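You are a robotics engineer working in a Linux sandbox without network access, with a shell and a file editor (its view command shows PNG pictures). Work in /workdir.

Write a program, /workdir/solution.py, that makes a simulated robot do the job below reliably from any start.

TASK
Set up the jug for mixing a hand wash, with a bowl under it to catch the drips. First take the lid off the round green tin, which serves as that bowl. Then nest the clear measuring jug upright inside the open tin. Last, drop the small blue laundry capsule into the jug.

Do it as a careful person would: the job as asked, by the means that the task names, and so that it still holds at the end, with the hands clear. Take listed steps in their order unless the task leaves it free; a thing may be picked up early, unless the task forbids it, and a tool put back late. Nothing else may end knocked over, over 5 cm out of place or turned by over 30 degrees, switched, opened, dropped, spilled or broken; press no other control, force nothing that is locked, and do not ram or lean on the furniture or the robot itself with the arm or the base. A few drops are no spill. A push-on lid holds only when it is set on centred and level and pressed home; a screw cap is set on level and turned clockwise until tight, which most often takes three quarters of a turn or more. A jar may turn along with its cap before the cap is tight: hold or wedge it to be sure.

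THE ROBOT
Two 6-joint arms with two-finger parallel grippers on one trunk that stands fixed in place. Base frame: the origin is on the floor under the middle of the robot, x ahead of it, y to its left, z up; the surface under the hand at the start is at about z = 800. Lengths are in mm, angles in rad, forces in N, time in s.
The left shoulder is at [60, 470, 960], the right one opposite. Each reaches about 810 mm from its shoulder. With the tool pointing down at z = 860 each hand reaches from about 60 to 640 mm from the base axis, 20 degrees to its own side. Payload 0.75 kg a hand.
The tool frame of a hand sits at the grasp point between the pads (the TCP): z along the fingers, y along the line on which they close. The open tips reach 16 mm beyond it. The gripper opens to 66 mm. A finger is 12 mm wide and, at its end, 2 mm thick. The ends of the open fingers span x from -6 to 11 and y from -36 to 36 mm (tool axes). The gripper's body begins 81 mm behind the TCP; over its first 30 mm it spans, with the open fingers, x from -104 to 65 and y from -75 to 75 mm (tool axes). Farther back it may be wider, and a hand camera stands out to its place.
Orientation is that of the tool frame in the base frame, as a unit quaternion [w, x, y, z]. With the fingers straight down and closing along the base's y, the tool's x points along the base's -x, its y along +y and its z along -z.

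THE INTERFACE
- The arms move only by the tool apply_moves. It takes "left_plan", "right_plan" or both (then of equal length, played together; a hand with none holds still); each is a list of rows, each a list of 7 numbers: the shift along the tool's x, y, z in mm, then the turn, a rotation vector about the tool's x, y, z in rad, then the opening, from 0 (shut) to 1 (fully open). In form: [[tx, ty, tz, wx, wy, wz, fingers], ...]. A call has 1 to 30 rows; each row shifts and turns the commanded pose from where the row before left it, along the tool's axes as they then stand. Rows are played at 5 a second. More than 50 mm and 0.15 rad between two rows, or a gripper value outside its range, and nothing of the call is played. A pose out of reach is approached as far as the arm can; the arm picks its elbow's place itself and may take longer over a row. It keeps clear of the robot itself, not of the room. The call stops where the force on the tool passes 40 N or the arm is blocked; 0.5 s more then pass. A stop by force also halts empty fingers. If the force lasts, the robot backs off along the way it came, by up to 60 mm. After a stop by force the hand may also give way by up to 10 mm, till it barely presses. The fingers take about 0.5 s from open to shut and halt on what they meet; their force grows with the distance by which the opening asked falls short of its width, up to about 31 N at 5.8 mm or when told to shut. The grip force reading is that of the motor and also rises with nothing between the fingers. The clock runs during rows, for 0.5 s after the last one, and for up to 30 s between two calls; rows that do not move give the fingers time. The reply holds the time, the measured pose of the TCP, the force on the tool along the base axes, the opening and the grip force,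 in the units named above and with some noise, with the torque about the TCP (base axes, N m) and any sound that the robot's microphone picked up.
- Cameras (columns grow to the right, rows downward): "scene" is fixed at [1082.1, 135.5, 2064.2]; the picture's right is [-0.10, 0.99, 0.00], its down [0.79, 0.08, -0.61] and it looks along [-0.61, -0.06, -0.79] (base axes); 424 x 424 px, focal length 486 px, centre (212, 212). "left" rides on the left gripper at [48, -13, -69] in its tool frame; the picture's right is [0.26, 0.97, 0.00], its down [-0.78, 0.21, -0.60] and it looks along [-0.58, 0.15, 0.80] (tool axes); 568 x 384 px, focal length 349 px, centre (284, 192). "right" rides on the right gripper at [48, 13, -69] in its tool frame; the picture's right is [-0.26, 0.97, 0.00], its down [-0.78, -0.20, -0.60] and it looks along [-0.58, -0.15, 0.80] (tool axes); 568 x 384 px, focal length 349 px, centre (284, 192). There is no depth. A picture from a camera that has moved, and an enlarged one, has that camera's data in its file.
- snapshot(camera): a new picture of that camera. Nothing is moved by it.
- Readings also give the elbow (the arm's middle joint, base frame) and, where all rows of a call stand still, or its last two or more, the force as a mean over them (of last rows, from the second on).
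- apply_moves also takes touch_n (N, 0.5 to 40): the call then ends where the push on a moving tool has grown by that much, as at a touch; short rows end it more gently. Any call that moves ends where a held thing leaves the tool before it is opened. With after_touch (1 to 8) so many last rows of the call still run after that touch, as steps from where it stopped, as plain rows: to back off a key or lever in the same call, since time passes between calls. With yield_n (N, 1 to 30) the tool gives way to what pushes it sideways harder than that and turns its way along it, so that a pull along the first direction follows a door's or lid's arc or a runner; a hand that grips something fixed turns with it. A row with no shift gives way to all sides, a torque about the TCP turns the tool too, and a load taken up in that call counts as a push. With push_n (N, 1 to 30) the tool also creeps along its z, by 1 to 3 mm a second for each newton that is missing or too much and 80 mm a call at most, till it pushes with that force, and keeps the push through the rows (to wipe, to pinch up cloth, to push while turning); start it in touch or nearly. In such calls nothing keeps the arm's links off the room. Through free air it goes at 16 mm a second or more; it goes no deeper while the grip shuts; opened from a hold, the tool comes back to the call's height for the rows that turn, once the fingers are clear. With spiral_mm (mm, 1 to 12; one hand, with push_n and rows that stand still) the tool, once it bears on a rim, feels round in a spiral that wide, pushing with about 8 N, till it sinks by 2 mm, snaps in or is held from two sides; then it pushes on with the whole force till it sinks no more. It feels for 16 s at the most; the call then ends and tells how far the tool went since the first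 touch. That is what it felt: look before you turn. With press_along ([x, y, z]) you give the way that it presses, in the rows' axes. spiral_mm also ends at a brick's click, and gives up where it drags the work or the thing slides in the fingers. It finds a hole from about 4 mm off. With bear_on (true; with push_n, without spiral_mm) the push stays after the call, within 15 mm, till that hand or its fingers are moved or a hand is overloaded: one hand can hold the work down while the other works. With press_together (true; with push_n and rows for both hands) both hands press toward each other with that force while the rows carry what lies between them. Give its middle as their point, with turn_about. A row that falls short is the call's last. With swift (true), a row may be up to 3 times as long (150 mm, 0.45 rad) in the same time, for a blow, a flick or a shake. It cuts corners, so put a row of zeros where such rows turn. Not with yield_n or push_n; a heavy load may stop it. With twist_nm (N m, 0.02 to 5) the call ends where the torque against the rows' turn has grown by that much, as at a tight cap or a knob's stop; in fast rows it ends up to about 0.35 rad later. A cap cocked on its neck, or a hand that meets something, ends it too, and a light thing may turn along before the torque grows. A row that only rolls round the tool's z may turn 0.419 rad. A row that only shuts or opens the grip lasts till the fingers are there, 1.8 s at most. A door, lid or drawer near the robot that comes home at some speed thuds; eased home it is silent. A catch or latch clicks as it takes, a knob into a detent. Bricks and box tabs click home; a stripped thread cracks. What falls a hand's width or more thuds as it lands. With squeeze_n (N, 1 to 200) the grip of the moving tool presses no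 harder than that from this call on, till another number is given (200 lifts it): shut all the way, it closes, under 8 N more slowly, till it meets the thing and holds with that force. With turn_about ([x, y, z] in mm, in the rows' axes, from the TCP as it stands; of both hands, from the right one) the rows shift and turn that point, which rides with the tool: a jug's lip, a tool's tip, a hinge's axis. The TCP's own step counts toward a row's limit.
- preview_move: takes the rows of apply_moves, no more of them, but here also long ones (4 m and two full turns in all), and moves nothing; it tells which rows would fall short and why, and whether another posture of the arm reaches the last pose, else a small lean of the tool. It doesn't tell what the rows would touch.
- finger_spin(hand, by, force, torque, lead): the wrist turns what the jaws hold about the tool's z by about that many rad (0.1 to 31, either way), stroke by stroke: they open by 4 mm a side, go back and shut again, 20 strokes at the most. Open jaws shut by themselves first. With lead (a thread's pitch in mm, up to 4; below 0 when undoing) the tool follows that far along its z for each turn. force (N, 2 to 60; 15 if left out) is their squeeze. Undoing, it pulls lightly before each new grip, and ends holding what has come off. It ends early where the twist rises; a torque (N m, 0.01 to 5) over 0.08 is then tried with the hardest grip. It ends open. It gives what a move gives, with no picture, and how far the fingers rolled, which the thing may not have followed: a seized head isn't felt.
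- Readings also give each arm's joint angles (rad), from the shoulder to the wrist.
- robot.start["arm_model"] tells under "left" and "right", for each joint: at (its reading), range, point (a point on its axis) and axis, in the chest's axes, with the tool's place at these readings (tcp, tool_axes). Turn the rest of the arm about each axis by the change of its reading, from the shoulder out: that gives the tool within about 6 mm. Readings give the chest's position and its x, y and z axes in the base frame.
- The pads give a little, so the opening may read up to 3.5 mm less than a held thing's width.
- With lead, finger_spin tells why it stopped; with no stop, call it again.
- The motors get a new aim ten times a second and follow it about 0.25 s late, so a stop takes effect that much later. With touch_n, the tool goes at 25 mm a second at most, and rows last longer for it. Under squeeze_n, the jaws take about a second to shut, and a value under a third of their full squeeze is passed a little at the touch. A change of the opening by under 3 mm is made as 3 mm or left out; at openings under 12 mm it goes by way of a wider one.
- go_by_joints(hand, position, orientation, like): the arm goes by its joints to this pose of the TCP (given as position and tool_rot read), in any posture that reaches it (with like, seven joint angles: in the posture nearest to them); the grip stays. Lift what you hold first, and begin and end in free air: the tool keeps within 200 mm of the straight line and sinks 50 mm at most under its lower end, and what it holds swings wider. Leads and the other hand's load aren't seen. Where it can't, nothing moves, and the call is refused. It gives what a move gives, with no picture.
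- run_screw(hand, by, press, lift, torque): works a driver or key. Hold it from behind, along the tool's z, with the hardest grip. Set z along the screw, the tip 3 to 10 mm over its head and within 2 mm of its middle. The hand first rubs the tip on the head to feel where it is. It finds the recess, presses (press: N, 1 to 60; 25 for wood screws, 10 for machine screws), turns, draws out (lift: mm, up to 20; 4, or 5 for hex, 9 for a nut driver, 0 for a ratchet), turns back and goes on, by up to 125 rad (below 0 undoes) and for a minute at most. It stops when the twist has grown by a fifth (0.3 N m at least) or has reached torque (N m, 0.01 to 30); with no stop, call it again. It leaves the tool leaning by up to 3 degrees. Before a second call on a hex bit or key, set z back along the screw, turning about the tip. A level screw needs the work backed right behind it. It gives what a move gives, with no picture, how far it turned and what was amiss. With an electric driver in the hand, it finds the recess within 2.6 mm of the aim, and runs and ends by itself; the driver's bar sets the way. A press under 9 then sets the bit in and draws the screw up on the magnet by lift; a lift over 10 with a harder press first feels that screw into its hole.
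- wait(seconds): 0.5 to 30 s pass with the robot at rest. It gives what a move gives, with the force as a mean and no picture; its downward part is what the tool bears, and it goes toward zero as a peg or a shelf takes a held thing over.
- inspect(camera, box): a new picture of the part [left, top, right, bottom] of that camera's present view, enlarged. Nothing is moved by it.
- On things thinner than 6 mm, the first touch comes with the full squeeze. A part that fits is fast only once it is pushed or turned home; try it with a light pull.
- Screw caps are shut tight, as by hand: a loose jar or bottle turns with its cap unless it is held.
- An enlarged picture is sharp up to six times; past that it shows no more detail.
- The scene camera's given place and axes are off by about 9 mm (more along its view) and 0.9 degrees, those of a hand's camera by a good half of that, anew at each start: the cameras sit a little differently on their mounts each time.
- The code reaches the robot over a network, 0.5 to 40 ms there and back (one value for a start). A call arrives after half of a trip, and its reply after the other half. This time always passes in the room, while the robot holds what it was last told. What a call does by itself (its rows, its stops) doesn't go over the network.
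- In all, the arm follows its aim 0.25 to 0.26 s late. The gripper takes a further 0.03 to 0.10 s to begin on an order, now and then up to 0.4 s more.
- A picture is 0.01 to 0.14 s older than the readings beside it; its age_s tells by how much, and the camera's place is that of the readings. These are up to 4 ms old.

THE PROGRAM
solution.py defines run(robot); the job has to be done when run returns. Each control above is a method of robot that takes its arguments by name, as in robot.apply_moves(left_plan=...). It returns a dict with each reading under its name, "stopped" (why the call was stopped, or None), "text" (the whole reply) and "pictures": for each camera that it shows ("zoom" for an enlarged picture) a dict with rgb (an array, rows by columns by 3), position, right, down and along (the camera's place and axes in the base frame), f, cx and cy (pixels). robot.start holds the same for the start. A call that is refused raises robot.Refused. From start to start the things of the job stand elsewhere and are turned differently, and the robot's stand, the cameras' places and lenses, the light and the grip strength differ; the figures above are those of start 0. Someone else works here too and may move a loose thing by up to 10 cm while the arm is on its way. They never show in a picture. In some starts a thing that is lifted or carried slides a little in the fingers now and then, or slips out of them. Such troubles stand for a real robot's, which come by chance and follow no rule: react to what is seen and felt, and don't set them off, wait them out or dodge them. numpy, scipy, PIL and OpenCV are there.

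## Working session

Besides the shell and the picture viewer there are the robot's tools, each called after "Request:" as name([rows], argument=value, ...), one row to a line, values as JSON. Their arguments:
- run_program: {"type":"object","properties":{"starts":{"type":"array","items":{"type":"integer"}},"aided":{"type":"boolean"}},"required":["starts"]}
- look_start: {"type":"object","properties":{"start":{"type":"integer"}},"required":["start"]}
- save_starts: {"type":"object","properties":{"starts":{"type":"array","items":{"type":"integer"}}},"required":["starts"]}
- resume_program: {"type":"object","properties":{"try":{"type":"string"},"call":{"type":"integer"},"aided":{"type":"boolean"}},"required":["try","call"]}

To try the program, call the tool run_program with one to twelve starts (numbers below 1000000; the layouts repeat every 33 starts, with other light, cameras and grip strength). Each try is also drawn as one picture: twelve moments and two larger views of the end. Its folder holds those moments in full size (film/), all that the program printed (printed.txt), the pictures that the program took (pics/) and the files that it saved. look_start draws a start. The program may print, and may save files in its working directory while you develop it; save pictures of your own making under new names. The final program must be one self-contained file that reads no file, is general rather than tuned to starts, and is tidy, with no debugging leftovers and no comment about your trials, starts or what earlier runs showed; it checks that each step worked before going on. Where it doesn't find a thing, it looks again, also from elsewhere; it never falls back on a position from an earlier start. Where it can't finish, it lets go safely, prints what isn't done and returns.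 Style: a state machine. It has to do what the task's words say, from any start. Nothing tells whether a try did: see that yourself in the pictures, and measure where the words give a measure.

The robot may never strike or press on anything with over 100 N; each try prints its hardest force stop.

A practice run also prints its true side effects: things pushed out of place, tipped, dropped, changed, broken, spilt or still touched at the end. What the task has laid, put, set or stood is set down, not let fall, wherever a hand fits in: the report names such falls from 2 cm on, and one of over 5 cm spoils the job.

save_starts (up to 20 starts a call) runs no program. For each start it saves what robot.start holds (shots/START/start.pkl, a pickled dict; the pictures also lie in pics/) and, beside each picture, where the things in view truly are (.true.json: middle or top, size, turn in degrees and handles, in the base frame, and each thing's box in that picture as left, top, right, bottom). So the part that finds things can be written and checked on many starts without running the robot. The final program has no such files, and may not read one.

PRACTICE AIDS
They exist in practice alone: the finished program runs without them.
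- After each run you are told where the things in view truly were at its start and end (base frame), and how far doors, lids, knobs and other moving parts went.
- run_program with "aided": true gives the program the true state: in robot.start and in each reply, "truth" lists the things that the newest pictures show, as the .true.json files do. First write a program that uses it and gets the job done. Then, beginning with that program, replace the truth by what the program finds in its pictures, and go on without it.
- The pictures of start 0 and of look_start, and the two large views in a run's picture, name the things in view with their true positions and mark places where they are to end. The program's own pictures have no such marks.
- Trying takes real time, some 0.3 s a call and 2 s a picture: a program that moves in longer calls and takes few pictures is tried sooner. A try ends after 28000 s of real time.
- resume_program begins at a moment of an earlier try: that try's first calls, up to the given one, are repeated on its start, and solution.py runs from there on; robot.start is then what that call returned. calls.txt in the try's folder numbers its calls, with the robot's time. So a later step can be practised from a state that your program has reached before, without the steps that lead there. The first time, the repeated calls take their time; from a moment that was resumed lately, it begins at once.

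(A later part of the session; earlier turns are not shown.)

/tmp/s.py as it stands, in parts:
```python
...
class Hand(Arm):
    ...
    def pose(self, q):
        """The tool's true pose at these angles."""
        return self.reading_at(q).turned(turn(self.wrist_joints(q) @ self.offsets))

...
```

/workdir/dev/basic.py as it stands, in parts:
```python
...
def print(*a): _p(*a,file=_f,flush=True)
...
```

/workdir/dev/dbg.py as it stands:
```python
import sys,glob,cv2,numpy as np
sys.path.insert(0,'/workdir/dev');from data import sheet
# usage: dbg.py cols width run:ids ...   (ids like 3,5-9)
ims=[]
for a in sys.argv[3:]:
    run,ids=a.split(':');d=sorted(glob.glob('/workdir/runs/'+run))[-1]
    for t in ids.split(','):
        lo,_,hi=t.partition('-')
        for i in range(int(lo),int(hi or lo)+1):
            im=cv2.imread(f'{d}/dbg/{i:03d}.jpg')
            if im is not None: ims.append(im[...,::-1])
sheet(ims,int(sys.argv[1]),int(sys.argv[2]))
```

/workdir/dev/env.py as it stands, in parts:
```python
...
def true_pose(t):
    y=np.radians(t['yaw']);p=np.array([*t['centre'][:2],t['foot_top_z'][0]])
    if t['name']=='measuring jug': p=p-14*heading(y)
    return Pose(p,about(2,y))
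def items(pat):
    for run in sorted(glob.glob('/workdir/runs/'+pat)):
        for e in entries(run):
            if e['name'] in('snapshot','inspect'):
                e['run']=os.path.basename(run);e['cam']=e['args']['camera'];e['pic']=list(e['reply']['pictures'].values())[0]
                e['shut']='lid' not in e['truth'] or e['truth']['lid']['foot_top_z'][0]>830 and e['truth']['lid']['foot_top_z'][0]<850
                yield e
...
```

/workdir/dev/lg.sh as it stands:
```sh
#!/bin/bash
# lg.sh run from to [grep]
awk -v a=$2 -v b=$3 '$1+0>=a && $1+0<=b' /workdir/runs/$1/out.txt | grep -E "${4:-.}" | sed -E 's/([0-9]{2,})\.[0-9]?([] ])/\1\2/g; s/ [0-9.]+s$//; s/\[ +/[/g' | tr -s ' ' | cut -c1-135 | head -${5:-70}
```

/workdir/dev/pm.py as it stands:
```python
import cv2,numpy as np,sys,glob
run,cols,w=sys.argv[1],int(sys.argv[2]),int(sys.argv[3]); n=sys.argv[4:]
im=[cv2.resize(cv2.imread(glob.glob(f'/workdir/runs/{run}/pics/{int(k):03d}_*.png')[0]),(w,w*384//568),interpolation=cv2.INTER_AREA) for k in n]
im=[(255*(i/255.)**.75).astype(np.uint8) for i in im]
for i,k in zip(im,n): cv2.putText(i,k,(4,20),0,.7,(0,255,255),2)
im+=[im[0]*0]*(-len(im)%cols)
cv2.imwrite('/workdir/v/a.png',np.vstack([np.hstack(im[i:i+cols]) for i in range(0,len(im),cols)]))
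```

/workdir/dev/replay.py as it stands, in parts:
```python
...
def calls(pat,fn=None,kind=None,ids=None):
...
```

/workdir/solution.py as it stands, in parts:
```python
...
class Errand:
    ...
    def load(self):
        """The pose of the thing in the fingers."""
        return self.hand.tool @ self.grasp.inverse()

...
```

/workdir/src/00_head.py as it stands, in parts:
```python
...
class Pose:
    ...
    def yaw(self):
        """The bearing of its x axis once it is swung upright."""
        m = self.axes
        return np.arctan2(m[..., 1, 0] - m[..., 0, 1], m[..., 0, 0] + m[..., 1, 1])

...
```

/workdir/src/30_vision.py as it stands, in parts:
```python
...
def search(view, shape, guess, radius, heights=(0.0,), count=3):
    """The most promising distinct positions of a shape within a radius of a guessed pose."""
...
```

Request:
run_program(starts=[396,397,398,399,400,401,402,403,404,405,406])

```text
start 396: the program ran to its end; ended at 191 s after 123 calls; force stops 0; side effects: none; picture: runs/040_start396/film.png
truly, at the start (base frame, mm): mending tin middle [370.0, -344.0, 830.0], turned -90.0 degrees; measuring jug middle [317.0, -125.0, 872.0], turned 135.0 degrees; laundry capsule middle [485.0, -98.0, 809.0], turned 50.0 degrees; lid middle [370.0, -344.0, 863.0], turned -90.0 degrees; chevron reflector middle [554.0, -430.0, 800.0], its own corners [[527.0, -392.0, 800.0], [527.0, -468.0, 800.0], [590.0, -430.0, 800.0], [590.0, -430.0, 800.0]], 100% lying open; reflector strip middle [570.0, 460.0, 800.0], its own corners [[563.0, 531.0, 800.0], [553.0, 391.0, 800.0], [578.0, 389.0, 800.0], [588.0, 529.0, 800.0]], 100% lying open
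truly, at the end (base frame, mm): mending tin middle [370.0, -344.0, 830.0], turned -90.0 degrees; measuring jug middle [363.0, -331.0, 876.0], turned 136.0 degrees; laundry capsule middle [377.0, -360.0, 817.0], turned -136.0 degrees; lid middle [432.0, -530.0, 817.0], turned -86.0 degrees; pressing cloth middle [463.0, 699.0, 801.0], its own corners [[296.0, 816.0, 801.0], [300.0, 592.0, 801.0], [620.0, 591.0, 801.0], [616.0, 815.0, 801.0]], 100% lying open
truly, parts that move: dial turns from 0 (shut) to 355 (open) degrees: 0 at the start, 0 to 0 on the way, 0 at the end

start 397: the program ran to its end; ended at 235 s after 143 calls; force stops 0; side effects: none; picture: runs/040_start397/film.png
truly, at the start (base frame, mm): mending tin middle [448.0, -130.0, 830.0], turned -90.0 degrees; measuring jug middle [305.0, 120.0, 872.0], turned -154.0 degrees; laundry capsule middle [458.0, -9.0, 809.0], turned 27.0 degrees; lid middle [448.0, -130.0, 863.0], turned -90.0 degrees
truly, at the end (base frame, mm): mending tin middle [448.0, -130.0, 830.0], turned -90.0 degrees; measuring jug middle [430.0, -133.0, 876.0], turned -169.0 degrees; laundry capsule middle [440.0, -138.0, 817.0], turned 159.0 degrees; lid middle [363.0, -304.0, 817.0], turned -84.0 degrees; dial middle [520.0, -690.0, 848.0], turned to 0.0 degrees (shut 0.0, open 355.0); lint roller middle [260.0, -750.0, 826.0], turned -78.0 degrees; ruler middle [360.0, -750.0, 801.0], turned -94.0 degrees; pencil middle [420.0, -730.0, 804.0], turned -81.0 degrees; chevron reflector middle [504.0, -380.0, 800.0], its own corners [[477.0, -342.0, 800.0], [477.0, -418.0, 800.0], [540.0, -380.0, 800.0], [540.0, -380.0, 800.0]], 100% lying open; kitchen timer middle [520.0, -690.0, 817.0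], turned -102.0 degrees
truly, parts that move: dial turns from 0 (shut) to 355 (open) degrees: 0 at the start, 0 to 0 on the way, 0 at the end

start 398: the program ran to its end; ended at 218 s after 139 calls; force stops 0; side effects: none; picture: runs/040_start398/film.png
truly, at the start (base frame, mm): mending tin middle [370.0, -174.0, 830.0], turned -90.0 degrees; measuring jug middle [307.0, 17.0, 872.0], turned 6.0 degrees; laundry capsule middle [474.0, 30.0, 809.0], turned 61.0 degrees; lid middle [370.0, -174.0, 863.0], turned -90.0 degrees; thread spool middle [470.0, 226.0, 821.0], turned -90.0 degrees
truly, at the end (base frame, mm): mending tin middle [370.0, -175.0, 830.0], turned -90.0 degrees; measuring jug middle [386.0, -172.0, 876.0], turned 4.0 degrees; laundry capsule middle [361.0, -189.0, 817.0], turned -108.0 degrees; lid middle [367.0, -364.0, 817.0], turned -99.0 degrees; lint roller middle [310.0, -750.0, 826.0], turned -78.0 degrees

start 399: the program ran to its end; ended at 202 s after 124 calls; force stops 0; side effects: none; picture: runs/040_start399/film.png
truly, at the start (base frame, mm): mending tin middle [370.0, -147.0, 830.0], turned -90.0 degrees; measuring jug middle [337.0, 138.0, 872.0], turned 44.0 degrees; laundry capsule middle [502.0, -40.0, 809.0], turned 159.0 degrees; lid middle [370.0, -147.0, 863.0], turned -90.0 degrees; thread spool middle [470.0, 253.0, 821.0], turned -90.0 degrees
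truly, at the end (base frame, mm): mending tin middle [370.0, -147.0, 830.0], turned -91.0 degrees; measuring jug middle [380.0, -157.0, 876.0], turned -40.0 degrees; laundry capsule middle [353.0, -147.0, 817.0], turned -176.0 degrees; lid middle [397.0, -344.0, 817.0], turned -99.0 degrees

start 400: the program ran to its end; ended at 228 s after 129 calls; force stops 0; side effects: none; picture: runs/040_start400/film.png
truly, at the start (base frame, mm): mending tin middle [320.0, -86.0, 830.0], turned -90.0 degrees; measuring jug middle [301.0, 183.0, 872.0], turned 85.0 degrees; laundry capsule middle [432.0, 130.0, 809.0], turned -162.0 degrees; lid middle [320.0, -86.0, 863.0], turned -90.0 degrees; thread spool middle [420.0, 314.0, 821.0], turned -90.0 degrees
truly, at the end (base frame, mm): mending tin middle [321.0, -87.0, 830.0], turned -89.0 degrees; measuring jug middle [318.0, -72.0, 876.0], turned 109.0 degrees; laundry capsule middle [338.0, -78.0, 817.0], turned 106.0 degrees; lid middle [308.0, -291.0, 817.0], turned -93.0 degrees; thread spool middle [420.0, 314.0, 821.0], turned -90.0 degrees; dial middle [520.0, -690.0, 848.0], turned to 0.0 degrees (shut 0.0, open 355.0); chevron reflector middle [504.0, -380.0, 800.0], its own corners [[477.0, -342.0, 800.0], [477.0, -418.0, 800.0], [540.0, -380.0, 800.0], [540.0, -380.0, 800.0]], 100% lying open; lint roller middle [260.0, -750.0, 826.0], turned -78.0 degrees; pencil middle [420.0, -730.0, 804.0], turned -81.0 degrees; ruler middle [360.0, -750.0, 801.0], turned -94.0 degrees
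truly, parts that move: dial turns from 0 (shut) to 355 (open) degrees: 0 at the start, 0 to 0 on the way, 0 at the end

start 401: the program ran to its end; ended at 233 s after 133 calls; force stops 0; side effects: none; picture: runs/040_start401/film.png
truly, at the start (base frame, mm): mending tin middle [370.0, 41.0, 830.0], turned -90.0 degrees; measuring jug middle [313.0, 424.0, 872.0], turned -177.0 degrees; laundry capsule middle [440.0, 161.0, 809.0], turned 46.0 degrees; lid middle [370.0, 41.0, 863.0], turned -90.0 degrees; thread spool middle [470.0, 441.0, 821.0], turned -90.0 degrees; lint roller middle [310.0, -700.0, 826.0], turned -78.0 degrees; ruler middle [410.0, -700.0, 801.0], turned -94.0 degrees; pencil middle [470.0, -680.0, 804.0], turned -81.0 degrees; dial middle [570.0, -640.0, 848.0], turned to 0.0 degrees (shut 0.0, open 355.0)
truly, at the end (base frame, mm): mending tin middle [370.0, 40.0, 830.0], turned -90.0 degrees; measuring jug middle [353.0, 32.0, 876.0], turned -155.0 degrees; laundry capsule middle [365.0, 37.0, 817.0], turned 162.0 degrees; thread spool middle [470.0, 441.0, 821.0], turned -90.0 degrees; lint roller middle [310.0, -700.0, 826.0], turned -78.0 degrees; ruler middle [410.0, -700.0, 801.0], turned -94.0 degrees; pencil middle [470.0, -680.0, 804.0], turned -81.0 degrees; dial middle [570.0, -640.0, 848.0], turned to 0.0 degrees (shut 0.0, open 355.0)
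truly, parts that move: dial turns from 0 (shut) to 355 (open) degrees: 0 at the start, 0 to 0 on the way, 0 at the end

start 402: the program ran to its end; ended at 208 s after 126 calls; force stops 0; side effects: none; picture: runs/040_start402/film.png
truly, at the start (base frame, mm): mending tin middle [320.0, -167.0, 830.0], turned -90.0 degrees; measuring jug middle [264.0, 116.0, 872.0], turned 122.0 degrees; laundry capsule middle [437.0, 10.0, 809.0], turned -23.0 degrees; lid middle [320.0, -167.0, 863.0], turned -90.0 degrees; thread spool middle [420.0, 233.0, 821.0], turned -90.0 degrees
truly, at the end (base frame, mm): mending tin middle [321.0, -169.0, 830.0], turned -88.0 degrees; measuring jug middle [315.0, -155.0, 876.0], turned 115.0 degrees; laundry capsule middle [321.0, -181.0, 817.0], turned -100.0 degrees; lid middle [363.0, -363.0, 817.0], turned -83.0 degrees; dial middle [520.0, -690.0, 848.0], turned to 0.0 degrees (shut 0.0, open 355.0); chevron reflector middle [504.0, -380.0, 800.0], its own corners [[477.0, -342.0, 800.0], [477.0, -418.0, 800.0], [540.0, -380.0, 800.0], [540.0, -380.0, 800.0]], 100% lying open; lint roller middle [260.0, -750.0, 826.0], turned -78.0 degrees; pencil middle [420.0, -730.0, 804.0], turned -81.0 degrees; ruler middle [360.0, -750.0, 801.0], turned -94.0 degrees
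truly, parts that move: dial turns from 0 (shut) to 355 (open) degrees: 0 at the start, 0 to 0 on the way, 0 at the end

start 403: the program ran to its end; ended at 238 s after 140 calls; force stops 0; side effects: none; picture: runs/040_start403/film.png
truly, at the start (base frame, mm): mending tin middle [320.0, -9.0, 830.0], turned -90.0 degrees; measuring jug middle [391.0, 250.0, 872.0], turned -167.0 degrees; laundry capsule middle [437.0, -31.0, 809.0], turned 49.0 degrees; lid middle [320.0, -9.0, 863.0], turned -90.0 degrees; thread spool middle [420.0, 391.0, 821.0], turned -90.0 degrees
truly, at the end (base frame, mm): mending tin middle [320.0, -9.0, 830.0], turned -90.0 degrees; measuring jug middle [307.0, -15.0, 876.0], turned -164.0 degrees; laundry capsule middle [331.0, 6.0, 817.0], turned -121.0 degrees; dial middle [520.0, -690.0, 848.0], turned to 0.0 degrees (shut 0.0, open 355.0); chevron reflector middle [504.0, -380.0, 800.0], its own corners [[477.0, -342.0, 800.0], [477.0, -418.0, 800.0], [540.0, -380.0, 800.0], [540.0, -380.0, 800.0]], 100% lying open; lint roller middle [260.0, -750.0, 826.0], turned -78.0 degrees; pencil middle [420.0, -730.0, 804.0], turned -81.0 degrees; ruler middle [360.0, -750.0, 801.0], turned -94.0 degrees; lid middle [326.0, -207.0, 817.0], turned -88.0 degrees
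truly, parts that move: dial turns from 0 (shut) to 355 (open) degrees: 0 at the start, 0 to 0 on the way, 0 at the end

start 404: the program ran to its end; ended at 865 s after 369 calls; force stops 0; side effects: none; picture: runs/040_start404/film.png
truly, at the start (base frame, mm): mending tin middle [370.0, -299.0, 830.0], turned -90.0 degrees; measuring jug middle [352.0, -126.0, 872.0], turned -1.0 degrees; laundry capsule middle [499.0, -115.0, 809.0], turned -87.0 degrees; lid middle [370.0, -299.0, 863.0], turned -90.0 degrees; chevron reflector middle [554.0, -430.0, 800.0], its own corners [[527.0, -392.0, 800.0], [527.0, -468.0, 800.0], [590.0, -430.0, 800.0], [590.0, -430.0, 800.0]], 100% lying open; reflector strip middle [570.0, 460.0, 800.0], its own corners [[563.0, 531.0, 800.0], [553.0, 391.0, 800.0], [578.0, 389.0, 800.0], [588.0, 529.0, 800.0]], 100% lying open
truly, at the end (base frame, mm): mending tin middle [370.0, -300.0, 830.0], turned -90.0 degrees; measuring jug middle [388.0, -309.0, 876.0], turned -30.0 degrees; laundry capsule middle [383.0, -285.0, 817.0], turned 152.0 degrees; lid middle [420.0, -498.0, 817.0], turned -89.0 degrees; pressing cloth middle [463.0, 699.0, 801.0], its own corners [[296.0, 816.0, 801.0], [300.0, 592.0, 801.0], [620.0, 591.0, 801.0], [616.0, 815.0, 801.0]], 100% lying open
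truly, parts that move: dial turns from 0 (shut) to 355 (open) degrees: 0 at the start, 0 to 0 on the way, 0 at the end
NEST_JUG: the jug is no longer where it was
RELAY: the hand does not settle over the jug
NEST_JUG: the jug is no longer where it was

start 405: the program ran to its end; ended at 320 s after 194 calls; force stops 0; side effects: none; picture: runs/040_start405/film.png
truly, at the start (base frame, mm): mending tin middle [370.0, 13.0, 830.0], turned -90.0 degrees; measuring jug middle [441.0, 264.0, 872.0], turned 120.0 degrees; laundry capsule middle [492.0, -10.0, 809.0], turned 72.0 degrees; lid middle [370.0, 13.0, 863.0], turned -90.0 degrees; thread spool middle [470.0, 413.0, 821.0], turned -90.0 degrees; chevron reflector middle [554.0, -380.0, 800.0], its own corners [[527.0, -342.0, 800.0], [527.0, -418.0, 800.0], [590.0, -380.0, 800.0], [590.0, -380.0, 800.0]], 100% lying open
truly, at the end (base frame, mm): mending tin middle [370.0, 12.0, 830.0], turned -90.0 degrees; measuring jug middle [368.0, 29.0, 876.0], turned 92.0 degrees; laundry capsule middle [376.0, 44.0, 829.0], turned -57.0 degrees; lint roller middle [310.0, -750.0, 826.0], turned -78.0 degrees
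truly, parts that move: dial turns from 0 (shut) to 355 (open) degrees: 0 at the start, 0 to 0 on the way, 0 at the end

start 406: the program ran to its end; ended at 211 s after 130 calls; force stops 0; side effects: none; picture: runs/040_start406/film.png
truly, at the start (base frame, mm): mending tin middle [320.0, -187.0, 830.0], turned -90.0 degrees; measuring jug middle [359.0, 63.0, 872.0], turned -154.0 degrees; laundry capsule middle [465.0, -173.0, 809.0], turned 138.0 degrees; lid middle [320.0, -187.0, 863.0], turned -90.0 degrees; reflector strip middle [520.0, 510.0, 800.0], its own corners [[513.0, 581.0, 800.0], [503.0, 441.0, 800.0], [527.0, 439.0, 800.0], [537.0, 579.0, 800.0]], 100% lying open; thread spool middle [420.0, 213.0, 821.0], turned -90.0 degrees; chevron reflector middle [504.0, -380.0, 800.0], its own corners [[477.0, -342.0, 800.0], [477.0, -418.0, 800.0], [540.0, -380.0, 800.0], [540.0, -380.0, 800.0]], 100% lying open
truly, at the end (base frame, mm): mending tin middle [321.0, -188.0, 830.0], turned -90.0 degrees; measuring jug middle [308.0, -199.0, 876.0], turned -151.0 degrees; laundry capsule middle [332.0, -198.0, 817.0], turned 73.0 degrees; lid middle [327.0, -385.0, 817.0], turned -86.0 degrees; reflector strip middle [520.0, 510.0, 800.0], its own corners [[513.0, 581.0, 800.0], [503.0, 441.0, 800.0], [527.0, 439.0, 800.0], [537.0, 579.0, 800.0]], 100% lying open; dial middle [520.0, -690.0, 848.0], turned to 0.0 degrees (shut 0.0, open 355.0); chevron reflector middle [504.0, -380.0, 800.0], its own corners [[477.0, -342.0, 800.0], [477.0, -418.0, 800.0], [540.0, -380.0, 800.0], [540.0, -380.0, 800.0]], 100% lying open; lint roller middle [260.0, -750.0, 826.0], turned -78.0 degrees; pencil middle [420.0, -730.0, 804.0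], turned -81.0 degrees; ruler middle [360.0, -750.0, 801.0], turned -94.0 degrees
truly, parts that move: dial turns from 0 (shut) to 355 (open) degrees: 0 at the start, 0 to 0 on the way, 0 at the end
```

View /workdir/runs/040_start404/film.png

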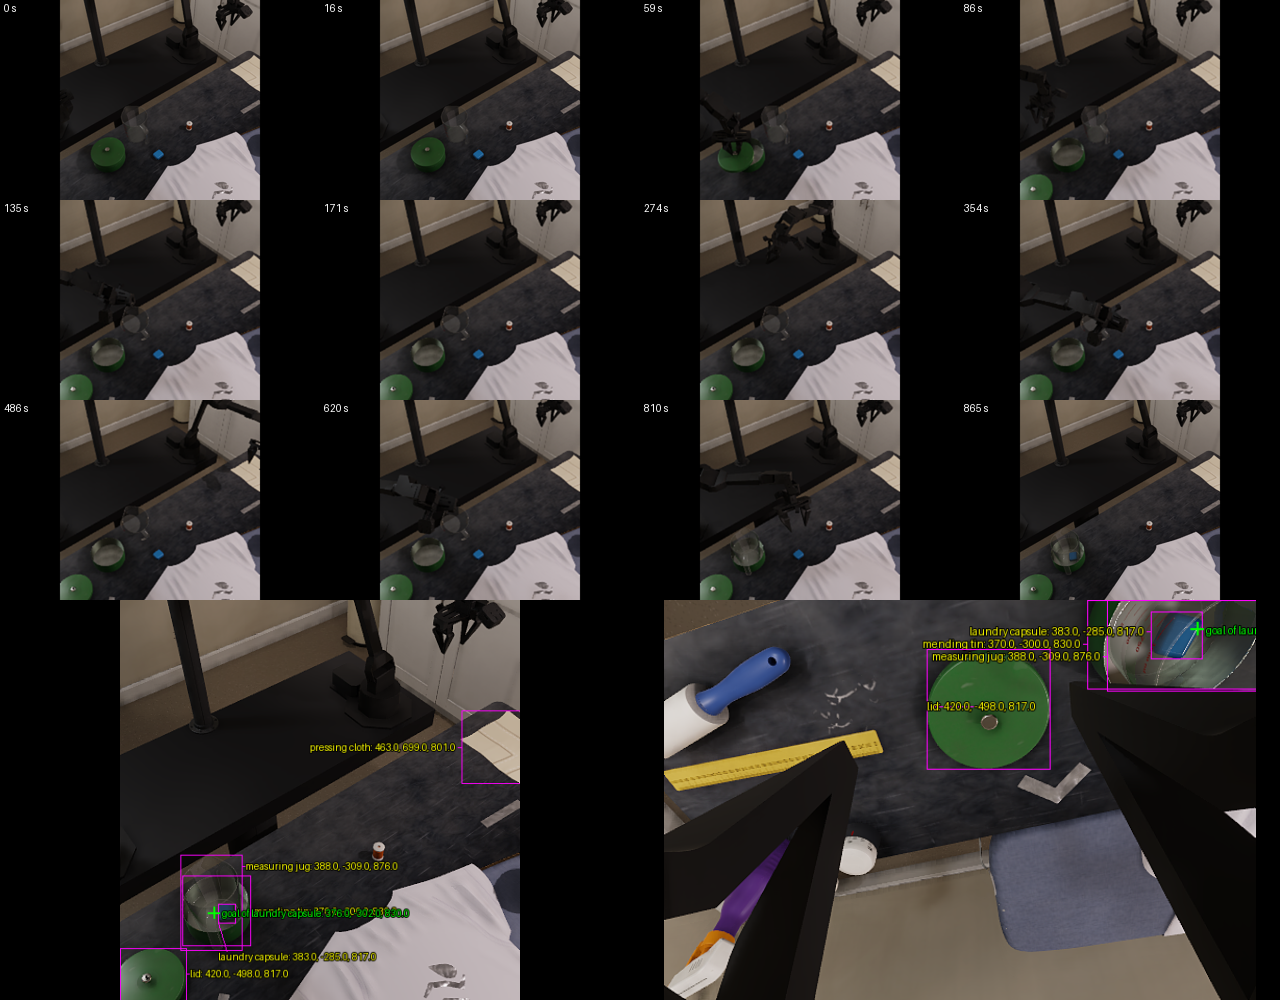

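```bash
cd /workdir; ls runs/040_start404/pics | grep png | tr '\n' ' ' | sed 's/.png//g;s/_right/r/g;s/_left/l/g'
```

```text
000l 000r 000_scene 006l 012r 016_scene 018r 021r 024r 026r 031r 034r 036r 038r 042r 044r 047r 049r 066r 069r 072r 074r 079r 082r 084r 086r 093r 095r 098r 100_scene 102r 104r 107r 109r 111r 114r 116r 120l 124r 126r 130l 132l 134l 137l 140r 142r 145r 147r 150r 153l 156l 159r 162r 164r 167r 169r 172r 174r 177r 179r 183r 185r 187r 190r 192r 194r 196r 201r 204r 206r 209_scene 211r 213r 215r 217r 220l 224r 226r 229l 233r 236l 239r 242l 244l 247l 250r 252r 255r 257r 259r 263l 265l 268r 271r 273r 275r 277r 280r 282r 284r 286r 289r 291r 293r 296r 301r 318r 321r 324l 327r 330r 335r 338r 341l 343l 346r 350r 352r 354r 356r 360r 362r 364r 366r 368r 370r 371r 384r 386r 389r 393r 395r 397r 399r 402r 405r 413r 415r 
```

```bash
cd /workdir && python3 dev/pm.py 040_start404 3 480 72 79 82 84 86 98 102 177 179; sed -n 60,80p runs/040_start404/calls.txt | tr '\n' ';'
```

```text
60 95.0 s snapshot;61 101.7 s apply_moves;62 105.4 s apply_moves;63 106.6 s apply_moves;64 106.6 s snapshot;65 109.1 s apply_moves;66 109.1 s snapshot;67 111.5 s apply_moves;68 111.5 s snapshot;69 113.7 s apply_moves;70 113.7 s snapshot;71 116.5 s apply_moves;72 119.3 s apply_moves;73 120.8 s apply_moves;74 124.5 s apply_moves;75 124.5 s snapshot;76 129.4 s apply_moves;77 129.4 s snapshot;78 134.8 s apply_moves;79 134.8 s snapshot;80 139.5 s apply_moves;
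```

View /workdir/v/a.png

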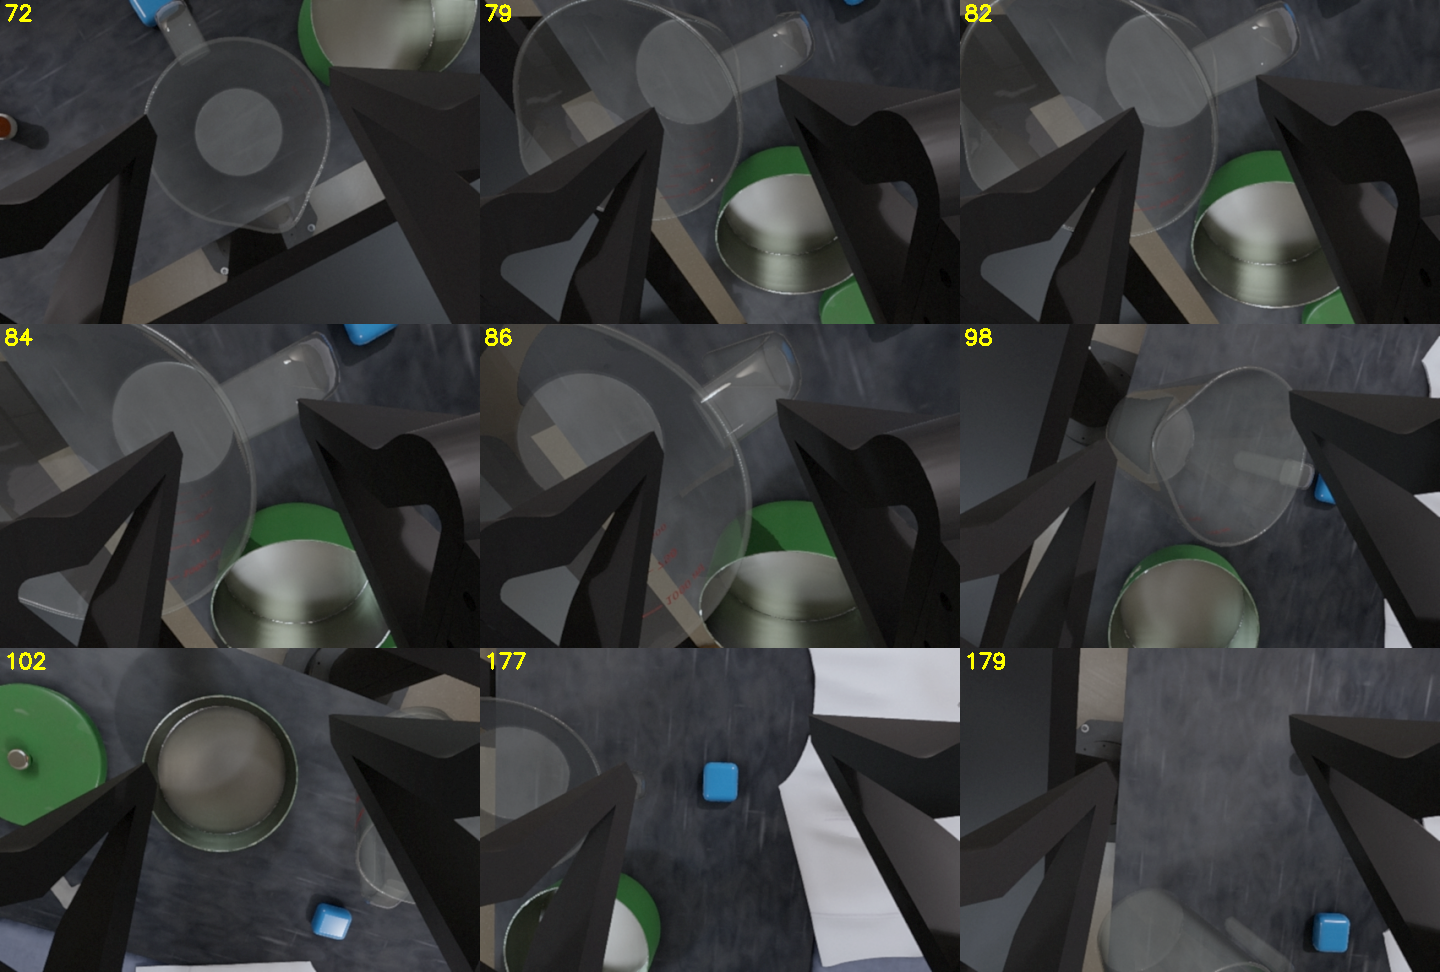

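```bash
cd /workdir && for n in 072 079 082 084 086; do python3 -c "
import json;d=json.load(open('runs/040_start404/pics/${n}_right.json'));print($n,d['position'],d['along'])"; done; cat src/*.py dev/t_debug.py > solution.py; cat src/35_shapes.py | sed -n 1,150p
```

```text
# ---------------------------------------------------------------- the things' shapes
# A shape gives the curves that an eye at a place in the thing's own axes sees. The origin
# is the middle of the thing's foot; the jug's x points to its handle.

TABLE = 800.0
TIN_RADIUS, TIN_HEIGHT, TIN_FLOOR = 73.3, 60.0, 4.0
LID_RADIUS, LID_EDGE, LID_SEAT = 75.6, 12.5, 46.0
KNOB_RADIUS, KNOB_HEIGHT = 10.1, 29.7
JUG_RIM, JUG_FOOT, JUG_HEIGHT = 58.8, 49.0, 144.0
JUG_WALL = ((46.4, -1.0), (56.3, JUG_HEIGHT))       # rim and foot stand out from it
SPOUT_LENGTH, SPOUT_ANGLE = 11.6, 0.31
HANDLE_BAR, HANDLE_HALF, HANDLE_HEIGHT = 96.0, np.array([5.4, 10.4, 0.0]), 134.0
CAPSULE_HALF, CAPSULE_ROUNDING = np.array([21.4, 18.8, 10.2]), 8.5


def on_table(place, height=0.0):
    """The point at a height above the table, straight over or under a place."""
    return flat(place) + (TABLE + height) * UP


def ring(count):
    return (np.arange(count) + 0.5) * 2 * np.pi / count


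def circle(edge, radius, z, angles, weight=1.0):
    radial = heading(angles)
    points = radial * np.asarray(radius)[..., None] + UP * np.asarray(z)[..., None]
    return Curve(edge, points, np.cross(UP, radial), weight)


def facing_limit(eye, low, high):
    """Cosine of the angle from the eye's bearing up to which a cone's wall faces it."""
    radius = low[0] + (high[0] - low[0]) * (eye[..., 2] - low[1]) / (high[1] - low[1])
    return (radius / np.maximum(norm(eye[..., :2]), 1e-6))[..., None]


def facing(eye, low, high, angles):
    return np.cos(angles - bearing(eye)[..., None]) > facing_limit(eye, low, high)


def cone_sides(edge, eye, low, high, count, weight=1.0):
    """The two straight sides of a cone between rings given as (radius, z)."""
    limit = facing_limit(eye, low, high)
    sign = np.repeat([1.0, -1.0], count)
    s = np.tile(np.linspace(0.1, 0.85, count), 2)[:, None]
    radial = heading(bearing(eye)[..., None] + sign * np.arccos(np.clip(limit, -1, 1)))
    foot, top = radial * low[0] + UP * low[1], radial * high[0] + UP * high[1]
    return Curve(edge, foot + s * (top - foot), sign[:, None] * unit(top - foot), weight * (limit < 0.75))


def cone_ends(edge, eye, low, high, count, weight=1.0):
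    """The round parts of a cone's outline: its foot in front, its top behind."""
    front = facing(eye, low, high, ring(count))
    return circle(edge, np.where(front, low[0], high[0]), np.where(front, low[1], high[1]),
                  ring(count), weight)


def knob_outline(eye):
    return cone_ends(GREEN_OUTSIDE, eye, (KNOB_RADIUS, KNOB_HEIGHT - 1), (KNOB_RADIUS, KNOB_HEIGHT + 1), 16, 0.7)


def lid_shape(eye):
    return [cone_ends(GREEN_INSIDE, eye, (LID_RADIUS, 0), (LID_RADIUS, LID_EDGE), 56), knob_outline(eye)]


def seated_lid_shape(eye):
    """The lid with the tin under it."""
    low, high = (TIN_RADIUS, -LID_SEAT), (LID_RADIUS, LID_EDGE)
    return [cone_ends(GREEN_INSIDE, eye, low, high, 56), cone_sides(GREEN_INSIDE, eye, low, high, 3),
            knob_outline(eye)]


def through_mouth(eye, points):
    """Whether points inside the tin are seen through its mouth."""
    rays = eye[..., None, :] - points
    return norm(flat(points + rays * (TIN_HEIGHT - points[..., 2:]) / rays[..., 2:])) < TIN_RADIUS - 3


def open_tin_shape(eye):
    angles = ring(56)
    wall = facing(eye, (TIN_RADIUS + 30, 0), (TIN_RADIUS + 30, 1), angles)
    floor = circle(THIN_LINE, TIN_RADIUS - 1.2, TIN_FLOOR, angles)
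    return [circle(METAL_RIM, TIN_RADIUS, TIN_HEIGHT, angles, 1.0 * ~wall),
            circle(GREEN_OUTSIDE, TIN_RADIUS, TIN_HEIGHT - 1.6, angles, 1.0 * wall),
            circle(GREEN_INSIDE, TIN_RADIUS, 0.0, angles, 1.0 * wall),
            replace(floor, weight=0.5 * through_mouth(eye, floor.points))]


def veiled_tin_shape(eye):
    """The tin as it looks through the jug."""
    return [replace(c, edge=replace(c.edge, contrast=0.55 * c.edge.contrast)) for c in open_tin_shape(eye)]


def jug_rim(angles):
    spout = SPOUT_LENGTH * np.exp(-(wrap(angles - np.pi) / SPOUT_ANGLE) ** 2)
    return heading(angles) * (JUG_RIM + spout)[:, None] + UP * JUG_HEIGHT


def jug_foot_shape(eye, count=56):
    return [circle(HAZE_INSIDE, JUG_FOOT, 2.0, ring(count))]


def jug_body(eye):
    return jug_foot_shape(eye, 28) + [cone_sides(HAZE_INSIDE, eye, *JUG_WALL, 5, 0.5)]


def jug_top_shape(eye):
    """The jug's rim and the top of its handle."""
    rim = jug_rim(ring(64))
    side = np.repeat([1.0, -1.0], 4)
    handle = np.c_[np.tile([64, 71, 78, 85], 2), side * HANDLE_HALF[1], np.full(8, HANDLE_HEIGHT)]
    return [Curve(CLEAR_RIM, rim, unit(jug_rim(ring(64) + 0.01) - rim)),
            Curve(HAZE_INSIDE, handle, side[:, None] * (-1.0, 0, 0))]


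def round_jug_shape(eye):
    """The jug without what tells its yaw."""
    return [circle(CLEAR_RIM, JUG_RIM, JUG_HEIGHT, ring(56))] + jug_body(eye)


def jug_shape(eye):
    return jug_top_shape(eye) + jug_body(eye)


def foreshortened(curve, eye):
    """A curve whose points count by the length that they seem to have."""
    rays = unit(eye[..., None, :] - curve.points)
    return replace(curve, weight=curve.weight * norm(np.cross(curve.tangents, rays)))


def tipped_body_shape(eye, rim=circle(FAINT_RIM, JUG_RIM, JUG_HEIGHT, ring(32))):
    """The jug from any side, without what tells its yaw."""
    inside = facing_limit(eye, *JUG_WALL) > 0.8
    foot = circle(HAZE_INSIDE, *JUG_WALL[0], ring(28), 1.3 * (inside | facing(eye, *JUG_WALL, ring(28))))
    return [foreshortened(curve, eye) for curve in (rim, foot, cone_sides(HAZE_INSIDE, eye, *JUG_WALL, 10, 1.5))]


def tipped_jug_shape(eye):
    """The jug from any side, with its spout and its handle."""
    sign = np.repeat([1.0, -1.0], 8)
    outward = heading(bearing(eye)[..., None] + sign * np.pi / 2)
    bar = np.tile(np.linspace((HANDLE_BAR - 1.2, 0, 48), (HANDLE_BAR + 1.2, 0, 116), 8), (2, 1))
    handle = Curve(HAZE_INSIDE, bar + HANDLE_HALF * unit(HANDLE_HALF * outward), sign[:, None] * UP)
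    rim, bridge = jug_top_shape(eye)
    return (tipped_body_shape(eye, replace(rim, edge=FAINT_RIM, weight=0.5))
            + [foreshortened(handle, eye), replace(bridge, weight=1.0 * (unit(eye - bar[-1])[..., 2:] > 0.8))])

  File "<string>", line 2
    import json;d=json.load(open('runs/040_start404/pics/072_right.json'));print(072,d['position'],d['along'])
                                                                                 ^
SyntaxError: leading zeros in decimal integer literals are not permitted; use an 0o prefix for octal integers
  File "<string>", line 2
    import json;d=json.load(open('runs/040_start404/pics/079_right.json'));print(079,d['position'],d['along'])
                                                                                 ^
SyntaxError: leading zeros in decimal integer literals are not permitted; use an 0o prefix for octal integers
  File "<string>", line 2
    import json;d=json.load(open('runs/040_start404/pics/082_right.json'));print(082,d['position'],d['along'])
                                                                                 ^
SyntaxError: leading zeros in decimal integer literals are not permitted; use an 0o prefix for octal integers
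  File "<string>", line 2
    import json;d=json.load(open('runs/040_start404/pics/084_right.json'));print(084,d['position'],d['along'])
                                                                                 ^
SyntaxError: leading zeros in decimal integer literals are not permitted; use an 0o prefix for octal integers
  File "<string>", line 2
    import json;d=json.load(open('runs/040_start404/pics/086_right.json'));print(086,d['position'],d['along'])
                                                                                 ^
SyntaxError: leading zeros in decimal integer literals are not permitted; use an 0o prefix for octal integers
```

Request:
run_program(starts=[404], aided=true)

```text
start 404: the program ran to its end; ended at 215 s after 134 calls; force stops 0; side effects: none; picture: runs/041_start404/film.png
truly, at the start (base frame, mm): mending tin middle [370.0, -299.0, 830.0], turned -90.0 degrees; measuring jug middle [352.0, -126.0, 872.0], turned -1.0 degrees; laundry capsule middle [499.0, -115.0, 809.0], turned -87.0 degrees; lid middle [370.0, -299.0, 863.0], turned -90.0 degrees; chevron reflector middle [554.0, -430.0, 800.0], its own corners [[527.0, -392.0, 800.0], [527.0, -468.0, 800.0], [590.0, -430.0, 800.0], [590.0, -430.0, 800.0]], 100% lying open; reflector strip middle [570.0, 460.0, 800.0], its own corners [[563.0, 531.0, 800.0], [553.0, 391.0, 800.0], [578.0, 389.0, 800.0], [588.0, 529.0, 800.0]], 100% lying open
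truly, at the end (base frame, mm): mending tin middle [370.0, -299.0, 830.0], turned -90.0 degrees; measuring jug middle [385.0, -308.0, 876.0], turned -43.0 degrees; laundry capsule middle [380.0, -286.0, 829.0], turned -70.0 degrees; lid middle [421.0, -489.0, 817.0], turned -88.0 degrees; pressing cloth middle [463.0, 699.0, 801.0], its own corners [[296.0, 816.0, 801.0], [300.0, 592.0, 801.0], [620.0, 591.0, 801.0], [616.0, 815.0, 801.0]], 100% lying open
truly, parts that move: dial turns from 0 (shut) to 355 (open) degrees: 0 at the start, 0 to 0 on the way, 0 at the end
DROP_CAPSULE: the capsule is no longer where it was
```

```bash
cd /workdir; cp bak/v7.py solution.py; python3 - <<'EOF'
import json,numpy as np
for n in (72,79,82,84,86):
    d=json.load(open('runs/040_start404/pics/%03d_right.json'%n));print(n,{k:np.round(v,2).tolist() for k,v in d.items() if k in('position','along','right')})
EOF
dev/lg.sh 041_start404 56 76 'jug|move|fly|grip' 30
```

```text
72 {'position': [338.4, -125.8, 1125.6], 'right': [-0.49, -0.87, -0.03], 'along': [-0.03, 0.06, -1.0]}
79 {'position': [416.1, -100.9, 1066.8], 'right': [0.88, -0.47, -0.08], 'along': [-0.28, -0.37, -0.88]}
82 {'position': [415.1, -104.8, 1047.1], 'right': [0.88, -0.47, -0.08], 'along': [-0.28, -0.38, -0.88]}
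84 {'position': [423.6, -106.1, 1024.4], 'right': [0.88, -0.46, -0.05], 'along': [-0.23, -0.34, -0.91]}
86 {'position': [433.7, -102.8, 988.2], 'right': [0.87, -0.47, -0.17], 'along': [-0.37, -0.39, -0.84]}
56 fly r [337 -124 1039] miss [0.8 -0.8 1.6] q [0.7 0.5 1.2 0.5 1.5 1.3]
57 #20 locate jug0 ok 0.83/0.90 [336 -125 794] tilt 0.2 yaw 38 err [-1.3 0.4 -5.4]
58 fly r [498 -111 1039] miss [0.8 -0.8 0.4] q [0.5 0.8 0.6 0.4 1.5 1.8]
59 PLAN nest jug right cost 0.2 lean -0.20 az -94 goal [371 -299 804 ] q [0.7 0.6 1.3 0.1 1.4 0.2] offs [2.5 0.3 -2.6]
60 fly r [369 -171 993] miss [2. -0.3 -1.3] q [0.7 0.6 1.1 0.1 1.7 0.2]
61 grip 44 43 [370 -172 992 ]
62 #24 track jug0 ok 0.93/0.35 [337 -125 798] tilt 0.3 yaw 38 err [-0.8 -0. -1.1]
63 move r [369 -171 971] miss [0.2 0.4 1.1] F [2.3 3.1 5.8] gap 43 str 511
64 #25 track jug0 ok 0.95/0.34 [337 -125 798] tilt 0.2 yaw 38 err [-0.1 0.2 -1.1]
65 move r [370 -171 924] miss [-0.1 0.6 -0.1] F [2.4 3. 5.9] gap 43 str 494
66 #26 track jug0 ok 0.83/0.30 [337 -125 799] tilt 0.3 yaw 38 err [-0.8 0.2 -0.6]
67 move r [369 -172 914] miss [0.4 0.5 0.3] F [1.1 2.8 5.6] gap 43 str 492
68 #27 track jug0 ok 0.82/0.30 [337 -125 799] tilt 0.4 yaw 38 err [-0.7 -0.1 -0.1]
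69 grip 0.0 2.4 [370 -172 914]
70 move r [370 -172 932] miss [1.3 0.6 -4.6] F [-1.1 -1. -9.2] gap 2.4 str 499
71 #28 track_held jug0 ok 0.74/0.43 [337 -124 814] tilt 1.2 yaw 40 err [-3.1 1.4 3.4]
72 move r [372 -170 1009] miss [1.4 0.7 1.9] F [-2.4 -4.2 -9.6] gap 2.4 str 536
73 #29 track_held jug0 ok 0.82/0.43 [340 -124 895 ] tilt 0.3 yaw 38 err [-1.8 2.5 1. ]
74 move r [367 -356 1010] miss [1.3 0.9 -0.8] F [15 5.9 2.4] gap 2.4 str 439
75 #30 track_held jug0 ok 0.70/0.39 [371 -298 903] tilt 0.9 yaw -1 err [-1.2 1.7 10]
76 move r [370 -356 978] miss [0.4 -1.4 0.2] F [4.1 0.2 4. ] gap 2.4 str 423
```

```bash
cd /workdir/dev; cat > t_yaw0.py <<'EOF'
from replay import *
import re
out=[]
for run in sorted(glob.glob('/workdir/runs/0[234]*')):
    if not os.path.exists(run+'/out.txt') or int(os.path.basename(run)[:3])<22: continue
    ok={}
    for l in open(run+'/out.txt'):
        m=re.search(r'#(\d+) locate jug0 ok ([\d.]+)/([\d.]+) \[(.*?)\] tilt \S+ yaw (\S+)',l)
        if m: ok[int(m[1])]=(float(m[2]),float(m[3]),np.array(m[4].split(),float),float(m[5]))
    try:
      for tag,v,f,a,e in calls(os.path.basename(run),'locate','jug',ok or {-1}):
        t=(e.get('truth') or {}).get('measuring jug')
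        if not t or 'yaw' not in t: continue
        o=ok[int(tag.split(':')[1])]
        out.append(dict(tag=tag,rgb=cv2.imencode('.png',v.rgb)[1],valid=cv2.imencode('.png',v.valid)[1],pose=(v.pose.position,v.pose.axes),f=v.f,c=v.centre+.5,place=a[1],radius=a[2],yaw=t['yaw'],pos=true_pose(t).position,old=o))
    except ValueError: pass
pickle.dump(out,open('/tmp/yaw.pk','wb'))
E=np.array([abs((o['old'][3]-o['yaw']+180)%360-180) for o in out]);print(len(E),len({o['tag'].split(':')[0] for o in out}),np.histogram(E,[0,2,4,7,10,15,25,50,181])[0])
for o,e in zip(out,E):
    if e>10: print(o['tag'],o['old'][:2],o['old'][3],round(o['yaw']),o['pos'])
EOF
python3 t_yaw0.py; cd ..; python3 dev/dbg.py 2 700 '041_start404:20,24'
```

```text
256 82 [176  65   7   2   2   1   3   0]
023_start173:20 (0.85, 0.94) 20.0 -1 [ 338.  -125.8  800. ]
023_start197:78 (0.85, 0.91) 45.0 20 [336.8 -73.8 800. ]
038_start306:52 (0.66, 0.66) 89.0 122 [355.4 245.1 800. ]
041_start404:20 (0.83, 0.9) 38.0 -1 [ 338.  -125.8  800. ]
```

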